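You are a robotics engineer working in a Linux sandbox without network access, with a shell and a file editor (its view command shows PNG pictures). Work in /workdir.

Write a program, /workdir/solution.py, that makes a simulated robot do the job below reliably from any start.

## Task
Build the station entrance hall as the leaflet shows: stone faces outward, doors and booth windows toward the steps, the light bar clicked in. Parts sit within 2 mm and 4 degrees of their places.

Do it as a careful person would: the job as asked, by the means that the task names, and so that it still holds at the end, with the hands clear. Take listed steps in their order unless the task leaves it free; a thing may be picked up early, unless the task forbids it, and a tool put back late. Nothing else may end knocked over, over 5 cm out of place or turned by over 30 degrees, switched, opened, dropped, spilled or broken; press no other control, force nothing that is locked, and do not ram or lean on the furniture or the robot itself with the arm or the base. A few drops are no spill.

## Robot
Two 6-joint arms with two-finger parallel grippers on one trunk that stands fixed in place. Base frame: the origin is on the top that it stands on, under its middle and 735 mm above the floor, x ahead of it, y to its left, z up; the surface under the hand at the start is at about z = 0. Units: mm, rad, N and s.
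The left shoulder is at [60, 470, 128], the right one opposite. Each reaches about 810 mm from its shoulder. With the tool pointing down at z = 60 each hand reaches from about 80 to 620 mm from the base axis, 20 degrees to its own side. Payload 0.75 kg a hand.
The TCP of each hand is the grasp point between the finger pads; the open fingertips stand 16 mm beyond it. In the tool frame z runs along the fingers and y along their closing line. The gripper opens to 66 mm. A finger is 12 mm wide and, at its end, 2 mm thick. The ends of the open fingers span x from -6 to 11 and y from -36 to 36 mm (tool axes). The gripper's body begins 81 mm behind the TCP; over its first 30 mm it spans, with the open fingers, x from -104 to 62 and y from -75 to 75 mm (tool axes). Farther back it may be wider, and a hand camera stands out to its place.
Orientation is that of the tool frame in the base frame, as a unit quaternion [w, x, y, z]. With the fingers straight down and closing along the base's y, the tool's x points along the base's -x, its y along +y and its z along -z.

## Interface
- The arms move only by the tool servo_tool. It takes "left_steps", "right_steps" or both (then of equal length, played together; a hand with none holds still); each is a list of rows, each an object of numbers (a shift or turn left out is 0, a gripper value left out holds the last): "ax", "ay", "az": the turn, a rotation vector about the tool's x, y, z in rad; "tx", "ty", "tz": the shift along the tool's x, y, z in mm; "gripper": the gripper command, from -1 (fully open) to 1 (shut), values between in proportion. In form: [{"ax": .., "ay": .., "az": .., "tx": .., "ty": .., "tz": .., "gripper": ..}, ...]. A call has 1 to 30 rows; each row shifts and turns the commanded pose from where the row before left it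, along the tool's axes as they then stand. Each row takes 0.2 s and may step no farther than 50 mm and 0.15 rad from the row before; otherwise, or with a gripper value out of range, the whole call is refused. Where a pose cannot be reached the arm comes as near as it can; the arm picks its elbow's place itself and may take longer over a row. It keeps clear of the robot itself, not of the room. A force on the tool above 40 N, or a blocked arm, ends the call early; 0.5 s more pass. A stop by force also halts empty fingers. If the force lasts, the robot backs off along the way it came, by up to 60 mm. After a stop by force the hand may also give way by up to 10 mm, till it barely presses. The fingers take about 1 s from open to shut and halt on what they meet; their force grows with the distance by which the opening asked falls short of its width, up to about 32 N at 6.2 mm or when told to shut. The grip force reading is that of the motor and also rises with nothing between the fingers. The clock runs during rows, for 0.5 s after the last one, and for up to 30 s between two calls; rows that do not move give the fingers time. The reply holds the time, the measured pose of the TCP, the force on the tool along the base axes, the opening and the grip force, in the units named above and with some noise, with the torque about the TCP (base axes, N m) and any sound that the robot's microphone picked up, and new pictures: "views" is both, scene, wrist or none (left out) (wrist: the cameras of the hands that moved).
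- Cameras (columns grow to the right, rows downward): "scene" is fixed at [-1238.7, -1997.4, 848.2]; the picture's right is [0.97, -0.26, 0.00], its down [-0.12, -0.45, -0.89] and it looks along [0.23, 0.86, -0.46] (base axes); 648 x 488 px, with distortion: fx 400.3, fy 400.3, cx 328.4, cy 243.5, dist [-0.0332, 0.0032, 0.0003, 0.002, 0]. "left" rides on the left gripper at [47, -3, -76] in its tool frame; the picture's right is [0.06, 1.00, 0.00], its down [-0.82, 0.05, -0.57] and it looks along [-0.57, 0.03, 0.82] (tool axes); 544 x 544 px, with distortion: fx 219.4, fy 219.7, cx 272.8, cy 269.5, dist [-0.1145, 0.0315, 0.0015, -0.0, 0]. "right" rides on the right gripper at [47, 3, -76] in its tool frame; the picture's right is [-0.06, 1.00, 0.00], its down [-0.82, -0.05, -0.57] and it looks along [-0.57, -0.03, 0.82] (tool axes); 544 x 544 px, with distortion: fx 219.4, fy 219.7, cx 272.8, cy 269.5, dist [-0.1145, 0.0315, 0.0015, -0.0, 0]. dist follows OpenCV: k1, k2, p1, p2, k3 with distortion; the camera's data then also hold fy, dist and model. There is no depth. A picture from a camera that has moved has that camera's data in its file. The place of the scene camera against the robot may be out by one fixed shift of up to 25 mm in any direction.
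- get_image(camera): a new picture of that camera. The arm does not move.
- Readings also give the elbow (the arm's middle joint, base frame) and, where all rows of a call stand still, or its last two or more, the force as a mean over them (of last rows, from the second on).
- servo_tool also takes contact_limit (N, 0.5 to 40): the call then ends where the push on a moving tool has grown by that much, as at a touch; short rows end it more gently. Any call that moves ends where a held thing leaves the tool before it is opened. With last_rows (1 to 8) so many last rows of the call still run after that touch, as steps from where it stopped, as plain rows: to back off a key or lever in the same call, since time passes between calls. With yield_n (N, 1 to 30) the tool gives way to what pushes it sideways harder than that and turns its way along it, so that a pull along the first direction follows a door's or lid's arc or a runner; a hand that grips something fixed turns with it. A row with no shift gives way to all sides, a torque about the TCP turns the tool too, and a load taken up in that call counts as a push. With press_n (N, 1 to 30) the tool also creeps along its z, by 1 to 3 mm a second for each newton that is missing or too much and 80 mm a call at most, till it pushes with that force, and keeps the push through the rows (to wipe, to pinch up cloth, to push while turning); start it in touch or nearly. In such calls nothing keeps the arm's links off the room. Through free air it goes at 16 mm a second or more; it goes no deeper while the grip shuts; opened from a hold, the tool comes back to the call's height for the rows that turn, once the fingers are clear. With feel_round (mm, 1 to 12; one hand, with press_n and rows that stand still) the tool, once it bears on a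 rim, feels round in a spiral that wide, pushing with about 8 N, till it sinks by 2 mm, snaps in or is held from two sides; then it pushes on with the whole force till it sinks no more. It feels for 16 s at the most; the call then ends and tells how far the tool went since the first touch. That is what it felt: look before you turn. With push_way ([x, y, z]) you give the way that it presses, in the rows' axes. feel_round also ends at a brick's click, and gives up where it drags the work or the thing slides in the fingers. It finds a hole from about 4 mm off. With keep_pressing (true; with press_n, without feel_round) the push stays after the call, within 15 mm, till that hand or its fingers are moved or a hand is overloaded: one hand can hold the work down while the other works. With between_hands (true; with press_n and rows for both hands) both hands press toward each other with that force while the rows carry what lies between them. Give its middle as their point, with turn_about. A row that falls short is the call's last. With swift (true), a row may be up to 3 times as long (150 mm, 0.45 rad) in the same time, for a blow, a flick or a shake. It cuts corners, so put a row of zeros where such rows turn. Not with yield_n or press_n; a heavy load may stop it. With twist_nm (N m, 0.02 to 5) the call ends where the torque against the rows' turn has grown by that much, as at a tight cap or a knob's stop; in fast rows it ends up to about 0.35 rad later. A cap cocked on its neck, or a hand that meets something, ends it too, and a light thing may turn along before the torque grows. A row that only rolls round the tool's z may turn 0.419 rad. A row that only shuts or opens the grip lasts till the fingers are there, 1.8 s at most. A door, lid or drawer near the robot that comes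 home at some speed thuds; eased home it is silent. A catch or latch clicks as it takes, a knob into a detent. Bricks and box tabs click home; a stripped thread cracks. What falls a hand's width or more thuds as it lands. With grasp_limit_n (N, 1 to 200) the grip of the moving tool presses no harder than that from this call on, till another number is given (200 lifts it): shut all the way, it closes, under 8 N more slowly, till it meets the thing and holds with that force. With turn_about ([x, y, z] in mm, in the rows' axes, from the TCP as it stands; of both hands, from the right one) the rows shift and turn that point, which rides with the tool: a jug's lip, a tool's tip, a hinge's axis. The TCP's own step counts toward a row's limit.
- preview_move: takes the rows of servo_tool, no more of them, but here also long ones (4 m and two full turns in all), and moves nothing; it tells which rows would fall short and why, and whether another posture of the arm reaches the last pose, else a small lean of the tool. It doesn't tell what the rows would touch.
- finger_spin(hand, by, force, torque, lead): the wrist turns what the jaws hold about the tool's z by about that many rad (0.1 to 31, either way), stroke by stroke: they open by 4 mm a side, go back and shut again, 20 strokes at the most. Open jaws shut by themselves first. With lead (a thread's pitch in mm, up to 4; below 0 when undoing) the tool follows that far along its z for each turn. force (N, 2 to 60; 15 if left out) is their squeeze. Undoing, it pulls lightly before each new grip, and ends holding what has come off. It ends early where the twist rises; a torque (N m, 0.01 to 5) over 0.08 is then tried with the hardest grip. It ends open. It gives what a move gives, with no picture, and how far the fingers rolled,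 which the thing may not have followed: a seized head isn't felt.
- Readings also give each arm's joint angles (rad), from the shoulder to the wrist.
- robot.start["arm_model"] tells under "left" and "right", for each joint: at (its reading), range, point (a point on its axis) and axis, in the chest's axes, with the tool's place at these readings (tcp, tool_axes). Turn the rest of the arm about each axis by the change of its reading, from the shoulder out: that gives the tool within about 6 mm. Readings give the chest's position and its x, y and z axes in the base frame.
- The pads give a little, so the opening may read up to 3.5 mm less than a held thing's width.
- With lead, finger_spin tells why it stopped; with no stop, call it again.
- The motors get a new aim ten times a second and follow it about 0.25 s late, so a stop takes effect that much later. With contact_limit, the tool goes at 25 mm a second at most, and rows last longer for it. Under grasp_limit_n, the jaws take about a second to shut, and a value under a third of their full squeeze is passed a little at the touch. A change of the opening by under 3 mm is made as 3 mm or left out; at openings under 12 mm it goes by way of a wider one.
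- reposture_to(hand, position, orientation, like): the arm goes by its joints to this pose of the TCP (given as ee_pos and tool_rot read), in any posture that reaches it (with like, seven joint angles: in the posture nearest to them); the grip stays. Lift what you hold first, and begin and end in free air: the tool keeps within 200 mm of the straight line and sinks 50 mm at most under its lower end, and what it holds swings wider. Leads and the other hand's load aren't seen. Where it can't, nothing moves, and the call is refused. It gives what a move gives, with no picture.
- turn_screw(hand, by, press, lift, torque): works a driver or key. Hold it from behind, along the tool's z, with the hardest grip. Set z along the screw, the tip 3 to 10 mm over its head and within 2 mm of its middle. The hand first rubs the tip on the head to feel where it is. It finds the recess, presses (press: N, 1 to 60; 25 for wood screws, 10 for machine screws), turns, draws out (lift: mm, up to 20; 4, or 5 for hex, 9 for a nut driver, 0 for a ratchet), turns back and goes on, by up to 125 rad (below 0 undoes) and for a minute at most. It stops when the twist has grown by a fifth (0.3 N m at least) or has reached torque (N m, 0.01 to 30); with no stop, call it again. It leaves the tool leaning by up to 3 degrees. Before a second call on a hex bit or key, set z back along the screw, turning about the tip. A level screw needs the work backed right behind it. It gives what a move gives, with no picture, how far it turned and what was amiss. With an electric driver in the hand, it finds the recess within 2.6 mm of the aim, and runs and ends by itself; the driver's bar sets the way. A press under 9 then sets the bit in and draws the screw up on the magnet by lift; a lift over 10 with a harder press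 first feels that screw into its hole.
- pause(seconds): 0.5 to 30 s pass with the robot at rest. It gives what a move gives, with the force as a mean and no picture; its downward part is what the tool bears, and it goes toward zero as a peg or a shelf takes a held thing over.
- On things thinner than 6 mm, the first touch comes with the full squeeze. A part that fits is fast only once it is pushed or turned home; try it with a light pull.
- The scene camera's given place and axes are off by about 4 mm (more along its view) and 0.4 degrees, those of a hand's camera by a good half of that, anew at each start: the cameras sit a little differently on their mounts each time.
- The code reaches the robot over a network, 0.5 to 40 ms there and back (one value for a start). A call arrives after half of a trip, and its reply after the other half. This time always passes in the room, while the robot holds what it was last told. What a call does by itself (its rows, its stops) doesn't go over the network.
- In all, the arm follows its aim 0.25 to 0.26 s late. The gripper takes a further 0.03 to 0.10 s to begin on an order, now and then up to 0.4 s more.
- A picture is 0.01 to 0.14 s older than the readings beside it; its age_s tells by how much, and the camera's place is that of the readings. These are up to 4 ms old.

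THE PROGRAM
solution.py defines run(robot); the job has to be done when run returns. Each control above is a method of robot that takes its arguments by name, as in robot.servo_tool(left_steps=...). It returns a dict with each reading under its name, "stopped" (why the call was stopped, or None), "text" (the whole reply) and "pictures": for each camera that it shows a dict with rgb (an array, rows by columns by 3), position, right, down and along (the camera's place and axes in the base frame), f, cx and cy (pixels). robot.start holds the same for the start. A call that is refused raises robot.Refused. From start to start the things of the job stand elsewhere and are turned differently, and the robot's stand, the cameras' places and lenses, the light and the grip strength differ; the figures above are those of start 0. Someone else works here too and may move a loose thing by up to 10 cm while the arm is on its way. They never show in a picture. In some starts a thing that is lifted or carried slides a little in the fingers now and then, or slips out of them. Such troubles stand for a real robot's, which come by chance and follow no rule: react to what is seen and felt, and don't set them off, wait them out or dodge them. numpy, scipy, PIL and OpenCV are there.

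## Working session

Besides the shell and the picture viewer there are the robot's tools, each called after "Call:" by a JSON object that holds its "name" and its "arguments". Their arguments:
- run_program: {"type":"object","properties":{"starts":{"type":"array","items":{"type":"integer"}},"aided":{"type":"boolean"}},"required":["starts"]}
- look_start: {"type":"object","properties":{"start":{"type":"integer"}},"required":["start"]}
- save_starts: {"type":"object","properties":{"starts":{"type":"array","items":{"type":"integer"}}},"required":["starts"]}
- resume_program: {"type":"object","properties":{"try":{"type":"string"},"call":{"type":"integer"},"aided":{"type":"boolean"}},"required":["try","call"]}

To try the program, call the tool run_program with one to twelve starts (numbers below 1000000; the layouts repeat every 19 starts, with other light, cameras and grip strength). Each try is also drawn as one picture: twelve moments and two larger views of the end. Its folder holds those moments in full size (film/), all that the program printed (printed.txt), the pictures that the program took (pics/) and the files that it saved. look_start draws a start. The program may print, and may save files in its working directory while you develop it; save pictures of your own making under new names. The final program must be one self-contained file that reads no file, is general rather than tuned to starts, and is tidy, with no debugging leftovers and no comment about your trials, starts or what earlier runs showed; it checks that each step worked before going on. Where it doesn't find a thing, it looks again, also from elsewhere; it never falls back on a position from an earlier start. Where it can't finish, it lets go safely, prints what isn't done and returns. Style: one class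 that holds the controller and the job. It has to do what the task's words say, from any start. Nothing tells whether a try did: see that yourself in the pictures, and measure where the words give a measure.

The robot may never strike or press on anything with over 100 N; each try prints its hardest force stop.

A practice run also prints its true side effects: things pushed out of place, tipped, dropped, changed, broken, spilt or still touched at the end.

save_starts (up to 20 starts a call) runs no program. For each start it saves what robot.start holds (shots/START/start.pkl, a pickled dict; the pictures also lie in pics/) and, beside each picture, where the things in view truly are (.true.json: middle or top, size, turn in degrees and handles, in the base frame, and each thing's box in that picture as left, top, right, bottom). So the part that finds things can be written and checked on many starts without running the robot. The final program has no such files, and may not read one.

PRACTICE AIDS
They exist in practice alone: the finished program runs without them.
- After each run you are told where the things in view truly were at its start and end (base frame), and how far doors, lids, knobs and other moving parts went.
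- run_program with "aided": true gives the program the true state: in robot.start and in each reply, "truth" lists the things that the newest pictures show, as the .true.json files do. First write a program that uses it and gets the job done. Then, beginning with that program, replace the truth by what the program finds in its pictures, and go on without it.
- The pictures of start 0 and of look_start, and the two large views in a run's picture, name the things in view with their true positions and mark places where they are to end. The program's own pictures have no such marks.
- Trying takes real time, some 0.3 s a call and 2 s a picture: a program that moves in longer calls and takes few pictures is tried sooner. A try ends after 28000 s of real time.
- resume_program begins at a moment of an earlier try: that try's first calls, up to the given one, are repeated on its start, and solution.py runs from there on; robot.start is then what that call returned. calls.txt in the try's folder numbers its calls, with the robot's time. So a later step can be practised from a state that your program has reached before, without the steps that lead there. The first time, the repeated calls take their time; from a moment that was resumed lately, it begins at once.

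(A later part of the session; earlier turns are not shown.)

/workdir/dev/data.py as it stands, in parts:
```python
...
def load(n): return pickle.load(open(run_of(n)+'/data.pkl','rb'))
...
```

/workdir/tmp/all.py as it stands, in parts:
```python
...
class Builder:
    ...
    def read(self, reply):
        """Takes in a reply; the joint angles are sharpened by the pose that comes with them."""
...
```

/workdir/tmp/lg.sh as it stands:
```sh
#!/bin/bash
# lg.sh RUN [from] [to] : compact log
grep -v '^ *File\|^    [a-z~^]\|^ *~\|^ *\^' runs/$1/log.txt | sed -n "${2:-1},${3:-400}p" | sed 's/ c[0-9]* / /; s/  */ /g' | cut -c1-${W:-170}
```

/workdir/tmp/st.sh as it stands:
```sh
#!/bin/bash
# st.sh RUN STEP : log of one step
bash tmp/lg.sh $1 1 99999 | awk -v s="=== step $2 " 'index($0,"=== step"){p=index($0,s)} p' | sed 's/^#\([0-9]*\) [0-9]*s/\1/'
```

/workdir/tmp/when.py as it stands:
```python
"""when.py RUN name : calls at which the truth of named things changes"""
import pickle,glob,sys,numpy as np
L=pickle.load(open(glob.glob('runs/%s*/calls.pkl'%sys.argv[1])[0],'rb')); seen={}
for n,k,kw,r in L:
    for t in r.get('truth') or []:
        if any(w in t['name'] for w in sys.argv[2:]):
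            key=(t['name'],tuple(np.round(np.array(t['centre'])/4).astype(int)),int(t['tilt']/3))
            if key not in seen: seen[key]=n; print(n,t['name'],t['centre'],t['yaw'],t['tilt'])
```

```bash
cd /workdir; c() { sed -E 's/ +/ /g; s/ [0-9]+s c[0-9]+//; s/point.*cost/cost/' | cut -c1-150; }; bash tmp/st.sh 032_start16 0 | c | sed -n 25,36p;  bash tmp/st.sh 032_start16 0 | c | grep -B3 -A8 "does not go" | cut -c1-220; python - <<'EOF'
import pickle,numpy as np
L=pickle.load(open('/workdir/runs/032_start7/calls.pkl','rb'))
for n,k,kw,r in L:
    if 168<=n<=176 and 'right_ee_pos' in r and k=='servo_tool': print(n,kw,r['right_ee_pos'],r['right_grip_width'],r['right_contact_force'],r['right_joint angles'][3])
EOF
```

```text
 at (368.8 -246.2 31.3) yaw -90.2 tilt 0.6 truth [ 369. -246. 31.] -90 1 goal [-1.2 -2.2 6.8 | -0.6 0.1 -0.2]
148 bring to 3.5 -> [0.0 0.5 4.5 | 0.6 0.1 -0.3] F [ 0.7 -1.2 3.5]
149 bring to 1.8 -> [0.2 -0.1 1.4 | 0.1 0.1 -0.2] F [-0.1 -0.6 1.4]
150 bring to 0.0 -> [0.5 0.1 0.3 | 0.1 0.0 0.0] F [-0.1 -0.5 3.3]
152 press False (0.0 -0.1 -0.1)F9 (-0.1 -0.2 0.1)F2
154 gauge n 67 *0.73/1.2(0.2) 0.71/1.1(0.6) 0.70/1.0(1.0) change [-0.1 0.1 0.0 | 0.0 0.7 -0.1] cams 0.4/0.90 0.6/0.85
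 at (370.2 -244.1 24.8) yaw -90.2 tilt 0.9 truth [ 370. -244. 25.] -90 1 goal [0.1 0.1 0.3 | 0.3 0.9 -0.2]
159 gauge n 90 *0.78/1.0(0.4) 0.80/1.0(0.9) 0.68/1.1(3.4) change [0.2 -0.1 -0.0 | 0.1 0.4 -0.2] cams 0.6/0.91 0.7/0.84
 at (370.3 -244.3 24.5) yaw -90.2 tilt 0.4 truth [ 370. -244. 25.] -90 0 goal [0.2 -0.1 -0.0 | 0.1 0.4 -0.2]
169 {'right_steps': 27} [204.9, 64.8, 63.4] 47.1 [-0.7, 0.7, 1.0] 0.881
171 {'right_steps': 3} [202.5, 64.9, 46.7] 47.1 [0.9, 2.4, 0.8] 0.935
173 {'right_steps': 3} [197.5, 65.8, 29.8] 46.9 [0.4, 1.2, 4.7] 0.951
174 {'right_steps': 2} [197.4, 65.4, 29.6] 47.1 [1.1, 6.9, 0.8] 0.97
175 {'right_steps': 1} [196.0, 64.8, 29.6] 34.7 [-0.7, 6.4, -0.1] 0.974
176 {'right_steps': 3} [194.8, 61.2, 45.6] 34.7 [-0.9, 0.9, -1.9] 0.939
```

```bash
cd /workdir && c() { sed -E 's/ +/ /g; s/ [0-9]+s c[0-9]+//; s/point.*cost/cost/' | cut -c1-150; }; bash tmp/st.sh 032_start16 1 | c | head -17;  bash tmp/st.sh 032_start16 1 | sed -E 's/ +/ /g' | grep -A6 "does not go" | cut -c1-260
```

```text
159 === step 1 bench
170 inspect bench merit 0.77 share 0.69 at (64.8 108.1 9.5) yaw -122.0 tilt 0.0 truth [ 66. 107. 9.] 58 0
173 take right bench cost 1.6 tool z [-0.15 0.09 -0.98] x [ 0.84 -0.52 -0.17]
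176 refine share 0.74 n 56 [0.6 0.3 -0.1 | 0.0 0.0 -0.1]
178 refine share 0.65 n 77 [-0.4 -0.1 0.2 | 0.0 0.0 -0.1]
181 taken opening 34.8 [-3.3 -0.0 -7.1 | 0.0 -0.7 -0.0]
183 gauge n 74 *0.55/2.7(0.3) 0.55/2.7(0.6) 0.50/2.8(2.6) change [0.0 -0.1 -0.1 | 0.6 0.8 0.1] cams 0.0/0.00
 at (65.6 106.7 25.2) yaw -122.4 tilt 0.8 truth [ 67. 105. 24.] 57 1
187 watch from [-108. 208. 148.] 2
189 gauge n 72 *0.60/2.0(0.6) 0.61/2.0(0.8) 0.59/2.0(5.2) change [0.2 -0.1 0.5 | 0.1 0.6 0.1] cams 0.6/0.85 0.7/0.86 low 0.79/89/bench
 at (369.7 -158.4 47.9) yaw -90.6 tilt 1.7 truth [ 370. -158. 48.] 89 1 goal [-0.5 -2.4 23.4 | 1.1 1.3 -0.6]
190 bring to 11.0 -> [-2.4 -1.8 8.0 | 0.0 0.7 0.4] F [1. 0.1 1.7]
191 bring to 9.0 -> [-1.3 -1.0 7.1 | -0.2 0.1 -0.1] F [-2.5 -2.3 -0.1]
193 gauge n 75 *0.62/2.0(0.2) 0.38/1.3(4.3) 0.61/2.0(1.6) change [-0.0 -0.1 0.0 | 0.1 0.1 0.1] cams 0.3/0.86 0.4/0.84 low 0.78/64/bench
 at (368.5 -157.1 31.7) yaw -90.1 tilt 0.3 truth [ 369. -157. 31.] 90 1 goal [-1.6 -1.3 7.2 | -0.2 0.2 -0.1]
194 bring to 3.5 -> [-0.2 -0.3 4.8 | -0.0 -0.1 -0.1] F [1.6 0.5 7.6]
195 bring to 8.0 -> [-2.8 -0.7 6.6 | -0.1 0.5 0.1] F [ 0.7 -0.2 -2. ]
Setback: the bench does not go into its place.
329 inspect bench NONE
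401 inspect bench NONE
437 inspect bench NONE
Setback: the bench is not in sight.
491 inspect bench NONE
509 inspect bench NONE
```

```bash
cd /workdir && python - <<'EOF'
import pickle,numpy as np,re,glob
for run,a,z in (('032_start16',174,182),):
  L=pickle.load(open('/workdir/runs/%s/calls.pkl'%run,'rb'))
  for n,k,kw,r in L:
    if a<=n<=z and 'right_ee_pos' in r and k=='servo_tool': print(n,kw,r['right_ee_pos'],r['right_grip_width'],r['right_contact_force'],np.degrees(r['right_joint angles'])[[0,1,3,4,5,6]].round(2))
for run in ('031','032'):
  v=[]
  for f in sorted(glob.glob('runs/%s*/log.txt'%run)):
    for m in re.finditer(r'#(\d+) .* taken opening \S+ \[(\S+) \S+ (\S+)',open(f).read()): v.append((float(m[3]),float(m[2]),f[14:-8],m[1]))
  a=np.array([x[0] for x in v]); print(run,len(v),np.percentile(a,(2,10,50,90,98)),sorted(v)[:9])
EOF
grep -m3 -A3 "take right bench" runs/031_start16/log.txt | grep -E "take|taken" | sed -E 's/ +/ /g' | cut -c1-150 | tail -2
```

```text
175 {'right_steps': 29} [63.8, 115.1, 53.0] 47.3 [0.3, 1.9, 1.8] [ 88.29  50.71  43.2    3.9   81.59 -60.39]
177 {'right_steps': 4} [65.2, 112.7, 26.0] 47.3 [-0.5, 3.3, 0.7] [ 87.89  50.48  48.7    4.7   75.92 -61.19]
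179 {'right_steps': 3} [64.9, 111.4, 8.7] 46.3 [-0.6, -0.8, 10.9] [ 87.72  52.02  49.27   5.33  74.71 -61.48]
180 {'right_steps': 2} [65.2, 112.7, 8.5] 47.0 [0.9, 7.6, -0.7] [ 88.01  51.8   49.79   4.7   73.91 -61.31]
181 {'right_steps': 1} [65.2, 113.2, 8.6] 34.8 [1.1, 7.4, 0.8] [ 88.01  51.68  49.79   4.58  73.8  -61.31]
182 {'right_steps': 3} [65.5, 111.6, 24.2] 34.8 [0.6, 0.0, -2.6] [ 88.01  51.22  47.78   4.41  77.12 -60.5 ]
031 180 [-3.92  -2.3   -0.3    1.11   3.142] [(-5.1, 3.5, '2', '455'), (-4.8, -1.4, '16', '183'), (-4.7, 6.3, '17', '703'), (-4.5, -4.8, '16', '613'), (-3.5, 1.1, '12', '485'), (-3.4, 0.9, '1', '78'), (-3.2, 0.1, '3', '439'), (-3.2, 1.7, '16', '459'), (-3.0, 0.5, '10', '557')]
032 94 [-5.208 -2.31  -0.3    1.6    3.47 ] [(-7.4, -1.0, '7', '175'), (-7.1, -3.3, '16', '181'), (-4.9, 3.7, '3', '463'), (-4.2, -4.5, '5', '318'), (-3.2, 2.5, '3', '535'), (-3.1, -0.8, '1', '76'), (-2.5, -0.2, '11', '818'), (-2.5, 3.9, '3', '625'), (-2.4, 1.2, '4', '306')]
#173 288s c68 take right bench point [ 0 0 10] axis [-1. -0. -0.] cost 1.6 tool z [-0.15 0.1 -0.98] x [ 0.82 -0.54 -0.17]
#183 302s c68 taken opening 34.8 [-1.4 -0.0 -4.8 | 0.0 -0.2 -0.0]
```

```bash
cd /workdir; c() { sed -E 's/ +/ /g; s/ [0-9]+s c[0-9]+//; s/point.*cost/cost/' | cut -c1-170; }; python tmp/when.py 032_start11 dome turret | cut -c1-600;  bash tmp/st.sh 032_start11 16 | c | grep -v refine | head -22; python tmp/when.py 032_start5 "window wall" | cut -c1-500
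```

```text
1 clock turret [475.0, -50.0, 31.0] 176.0 0
1 dome [449.0, -331.0, 24.0] 57.0 0
1100 clock turret [474.0, -50.0, 31.0] 177.0 0
1101 clock turret [475.0, -50.0, 53.0] 177.0 0
1104 clock turret [350.0, -204.0, 224.0] 91.0 0
1106 clock turret [349.0, -204.0, 225.0] 91.0 1
1109 clock turret [351.0, -204.0, 206.0] 91.0 1
1110 clock turret [351.0, -201.0, 203.0] 90.0 1
1113 clock turret [352.0, -201.0, 198.0] 91.0 1
1115 clock turret [356.0, -201.0, 199.0] 90.0 1
1122 clock turret [353.0, -202.0, 197.0] 91.0 1
1124 clock turret [352.0, -202.0, 193.0] 90.0 1
1130 clock turret [353.0, -198.0, 196.0] 90.0 11
1150 dome [448.0, -332.0, 48.0] 57.0 1
1153 dome [411.0, -289.0, 233.0] 151.0 29
1154 dome [375.0, -233.0, 241.0] -60.0 21
1155 dome [353.0, -201.0, 250.0] 0.0 1
1160 dome [352.0, -199.0, 231.0] 0.0 1
1161 dome [354.0, -203.0, 233.0] 0.0 0
1164 dome [353.0, -202.0, 225.0] 0.0 1
1165 clock turret [356.0, -202.0, 193.0] 90.0 0
1165 dome [356.0, -202.0, 223.0] 0.0 0
1197 clock turret [353.0, -203.0, 194.0] 90.0 3
1197 dome [353.0, -204.0, 223.0] 0.0 3
1202 clock turret [354.0, -202.0, 194.0] 90.0 3
1212 clock turret [354.0, -197.0, 195.0] 90.0 9
1212 dome [353.0, -193.0, 225.0] 0.0 9
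1213 clock turret [307.0, -284.0, 162.0] 98.0 149
1213 dome [234.0, -359.0, 19.0] -52.0 110
1214 clock turret [338.0, -370.0, 22.0] -67.0 87
1214 dome [181.0, -453.0, 11.0] -48.0 95
1084 === step 16 turret
1092 inspect turret merit 0.83 share 0.70 at (474.9 -48.9 32.2) yaw 84.2 tilt 0.0 truth [475. -50. 31.] 176 0
1092 take right turret cost 0.1 tool z [ 0.02 0.17 -0.98] x [-0.13 -0.98 -0.17]
1100 taken opening 26.2 [-0.7 0.0 0.5 | -0.0 0.0 -0.0]
1102 gauge n 79 *0.70/3.0(1.6) 0.68/3.0(1.8) 0.24/3.3(13.4) change [0.0 -0.5 1.4 | -0.6 -0.1 0.3] cams 0.8/0.55
 at (473.8 -49.1 53.8) yaw 86.2 tilt 0.8 truth [475. -50. 53.] 177 0
1106 watch from [-84. 202. 74.] 2
1108 gauge n 111 *0.74/1.3(2.2) 0.75/1.3(2.4) 0.73/1.3(2.6) change [-0.8 -0.1 2.0 | -0.2 0.7 0.3] cams 0.8/0.89 0.3/0.78 low 0.79/148/ceilin
 at (349.0 -203.4 224.8) yaw 0.4 tilt 0.3 truth [ 349. -204. 225.] 91 1 goal [-3.2 -3.2 31.7 | 0.1 0.3 0.4]
1109 bring to 11.5 -> [-1.0 -2.8 13.0 | 0.1 -0.3 0.2] F [0.4 0.2 1.1]
1110 bring to 9.5 -> [-0.6 0.4 10.6 | 0.5 -0.3 -0.4] F [-1.8 -2.4 -1.2]
1112 gauge n 109 *0.69/1.2(0.2) 0.69/1.2(0.2) 0.65/1.2(0.7) change [0.0 -0.1 0.1 | -0.2 -0.0 0.4] cams 0.8/0.87 0.4/0.77 low 0.78/180/ceilin
 at (351.0 -200.0 203.7) yaw -0.3 tilt 0.6 truth [ 351. -201. 203.] 90 1 goal [-0.9 0.2 10.6 | 0.5 -0.4 -0.3]
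1113 bring to 4.0 -> [-0.3 0.1 4.8 | 0.3 -0.2 0.2] F [0.8 0.9 4.2]
1114 bring to 8.5 -> [-1.4 -0.7 7.9 | -0.0 0.6 0.0] F [-2.2 -2.5 -1. ]
1115 bring to 4.0 -> [3.7 -0.5 6.2 | 0.3 -0.7 -0.1] F [1.1 0.8 8.2]
1116 bring to 8.5 -> [-0.1 -1.0 7.5 | 0.1 0.1 -0.2] F [-2.8 -1.6 -1.7]
1117 bring to 9.5 -> [0.3 0.2 9.2 | 0.2 0.1 0.1] F [-3.3 -2.3 -1.1]
1119 gauge n 109 *0.69/1.2(0.3) 0.70/1.2(0.3) 0.68/1.2(0.4) change [0.1 -0.2 0.1 | -0.4 -0.0 0.3] cams 0.9/0.86 0.3/0.75 low 0.78/165/ceilin
 at (352.4 -199.8 202.3) yaw -0.0 tilt 0.1 truth [ 353. -201. 202.] 90 1 goal [0.5 0.2 9.2 | 0.1 -0.1 -0.0]
1120 bring to 3.8 -> [0.1 1.1 6.2 | 0.8 -0.5 -0.4] F [2.3 4.1 2.2]
1121 bring to 8.3 -> [-1.3 -0.3 8.2 | 0.3 0.0 -0.5] F [-2.6 -2.3 -1.3]
1 window wall [405.0, 35.0, 59.0] -90.0 0
234 window wall [407.0, 34.0, 87.0] -90.0 0
237 window wall [307.0, -276.0, 277.0] 77.0 6
238 window wall [408.0, -195.0, 92.0] 90.0 0
240 window wall [408.0, -196.0, 89.0] 90.0 1
244 window wall [410.0, -200.0, 74.0] 90.0 0
245 window wall [401.0, -199.0, 74.0] 90.0 0
249 window wall [402.0, -201.0, 69.0] 90.0 0
251 window wall [402.0, -201.0, 66.0] 90.0 0
277 window wall [450.0, -200.0, 23.0] 90.0 98
355 window wall [451.0, -201.0, 22.0] 90.0 98
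357 window wall [459.0, -197.0, 22.0] 89.0 98
358 window wall [460.0, -192.0, 22.0] 89.0 98
377 window wall [460.0, -177.0, 22.0] 90.0 98
378 window wall [460.0, -170.0, 22.0] 89.0 98
397 window wall [461.0, -158.0, 22.0] 90.0 98
398 window wall [462.0, -153.0, 22.0] 90.0 97
399 window wall [461.0, -153.0, 22.0] 90.0 97
417 window wall [462.0, -140.0, 22.0] 90.0 97
418 window wall [463.0, -135.0, 22.0] 90.0 97
```

```bash
cd /workdir && c() { sed -E 's/ +/ /g; s/ [0-9]+s c[0-9]+//; s/point.*cost/cost/' | cut -c1-170; }; bash tmp/lg.sh 032_start11 1123 1136 | c | head -14; echo ...; bash tmp/lg.sh 032_start11 1164 1213 | c | grep -v "^ at\|refine" | head -30;  echo; bash tmp/lg.sh 032_start5 251 280 | c | head -14; python - <<'EOF'
import pickle,numpy as np
for run,a,z in (('032_start5',252,278),('032_start11',1124,1132)):
  L=pickle.load(open('/workdir/runs/%s/calls.pkl'%run,'rb'))
  for n,k,kw,r in L:
    if a<=n<=z and 'right_ee_pos' in r and k=='servo_tool': print(n,list(kw.items())[0],r['right_ee_pos'],r['right_grip_width'],r['right_contact_force'],[(t['centre'],t['tilt']) for t in r.get('truth') or [] if t['name']==('window wall' if a<300 else 'clock turret')])
EOF
```

```text
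...

252 ('right_steps', 3) [401.0, -200.2, 114.0] 4.4 [0.9, 0.5, 7.2] [([402.0, -201.0, 66.0], 0)]
253 ('right_steps', 2) [401.0, -200.2, 114.1] 4.4 [-0.6, 0.3, -2.0] [([402.0, -201.0, 66.0], 0)]
256 ('right_steps', 1) [401.1, -200.2, 114.3] 4.4 [-1.3, -0.3, -1.8] [([402.0, -201.0, 66.0], 0)]
257 ('right_steps', 1) [401.2, -200.1, 114.5] 18.5 [-0.7, 1.0, -0.9] [([402.0, -201.0, 66.0], 0)]
258 ('right_steps', 4) [401.2, -200.4, 146.7] 18.5 [0.0, 0.8, -1.1] [([402.0, -201.0, 66.0], 0)]
261 ('right_steps', 1) [401.5, -200.1, 147.7] 33.7 [0.4, 0.8, -2.2] [([402.0, -201.0, 66.0], 0)]
263 ('left_steps', 30) [402.0, -200.1, 149.5] 33.7 [1.1, 0.8, -1.2] [([402.0, -201.0, 66.0], 0)]
264 ('left_steps', 5) [402.1, -200.1, 149.8] 33.7 [0.9, 1.1, -1.6] [([402.0, -201.0, 66.0], 0)]
265 ('right_steps', 1) [402.8, -200.6, 150.4] 18.5 [0.4, 0.2, -0.2] [([402.0, -201.0, 66.0], 0)]
267 ('right_steps', 30) [297.8, -26.0, 143.2] 18.5 [0.5, 0.4, 2.7] [([402.0, -201.0, 66.0], 0)]
269 ('right_steps', 4) [296.6, -26.5, 116.6] 18.5 [0.2, -0.1, 1.5] [([402.0, -201.0, 66.0], 0)]
271 ('right_steps', 3) [297.3, -25.5, 103.4] 18.5 [0.9, 0.5, 1.3] [([402.0, -201.0, 66.0], 0)]
272 ('right_steps', 1) [297.2, -25.5, 103.3] 4.4 [-0.5, -0.7, 4.0] [([402.0, -201.0, 66.0], 0)]
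273 ('right_steps', 3) [297.2, -26.6, 126.5] 4.4 [-0.1, 1.3, -2.8] [([402.0, -201.0, 66.0], 0)]
276 ('right_steps', 30) [331.5, -114.6, 252.7] 4.4 [-1.1, -2.1, -1.4] [([402.0, -201.0, 66.0], 0)]
277 ('right_steps', 18) [354.5, -127.0, 139.3] 4.4 [-0.4, 0.3, 1.2] [([450.0, -200.0, 23.0], 98)]
1124 ('right_steps', 1) [349.2, -204.5, 208.7] 26.1 [-1.8, -1.3, 3.0] [([352.0, -202.0, 193.0], 1)]
1125 ('right_steps', 3) [349.3, -204.5, 208.6] 26.1 [0.3, -0.3, 8.2] [([352.0, -202.0, 193.0], 1)]
1126 ('right_steps', 2) [349.5, -204.6, 208.7] 26.1 [-0.2, 0.9, -0.1] [([352.0, -202.0, 193.0], 1)]
1129 ('right_steps', 1) [349.6, -204.5, 208.9] 26.1 [-0.6, -0.6, 0.1] [([352.0, -202.0, 193.0], 1)]
1130 ('right_steps', 1) [349.7, -204.6, 208.9] 40.2 [-0.3, -0.2, -0.6] [([353.0, -198.0, 196.0], 11)]
1131 ('right_steps', 4) [349.1, -204.1, 239.9] 40.2 [0.0, -1.2, -1.3] [([353.0, -202.0, 193.0], 0)]
```

```bash
cd /workdir && wc -l src/*
```

```text
  152 src/a_geometry.py
  142 src/b_shapes.py
  127 src/c_parts.py
   90 src/c_steps.py
  142 src/d_vision.py
  162 src/d_vision2.py
  210 src/e_control.py
  104 src/f_plan.py
  145 src/g_find.py
  125 src/h_survey.py
  334 src/i_handle.py
  125 src/j_job.py
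 1858 total
```

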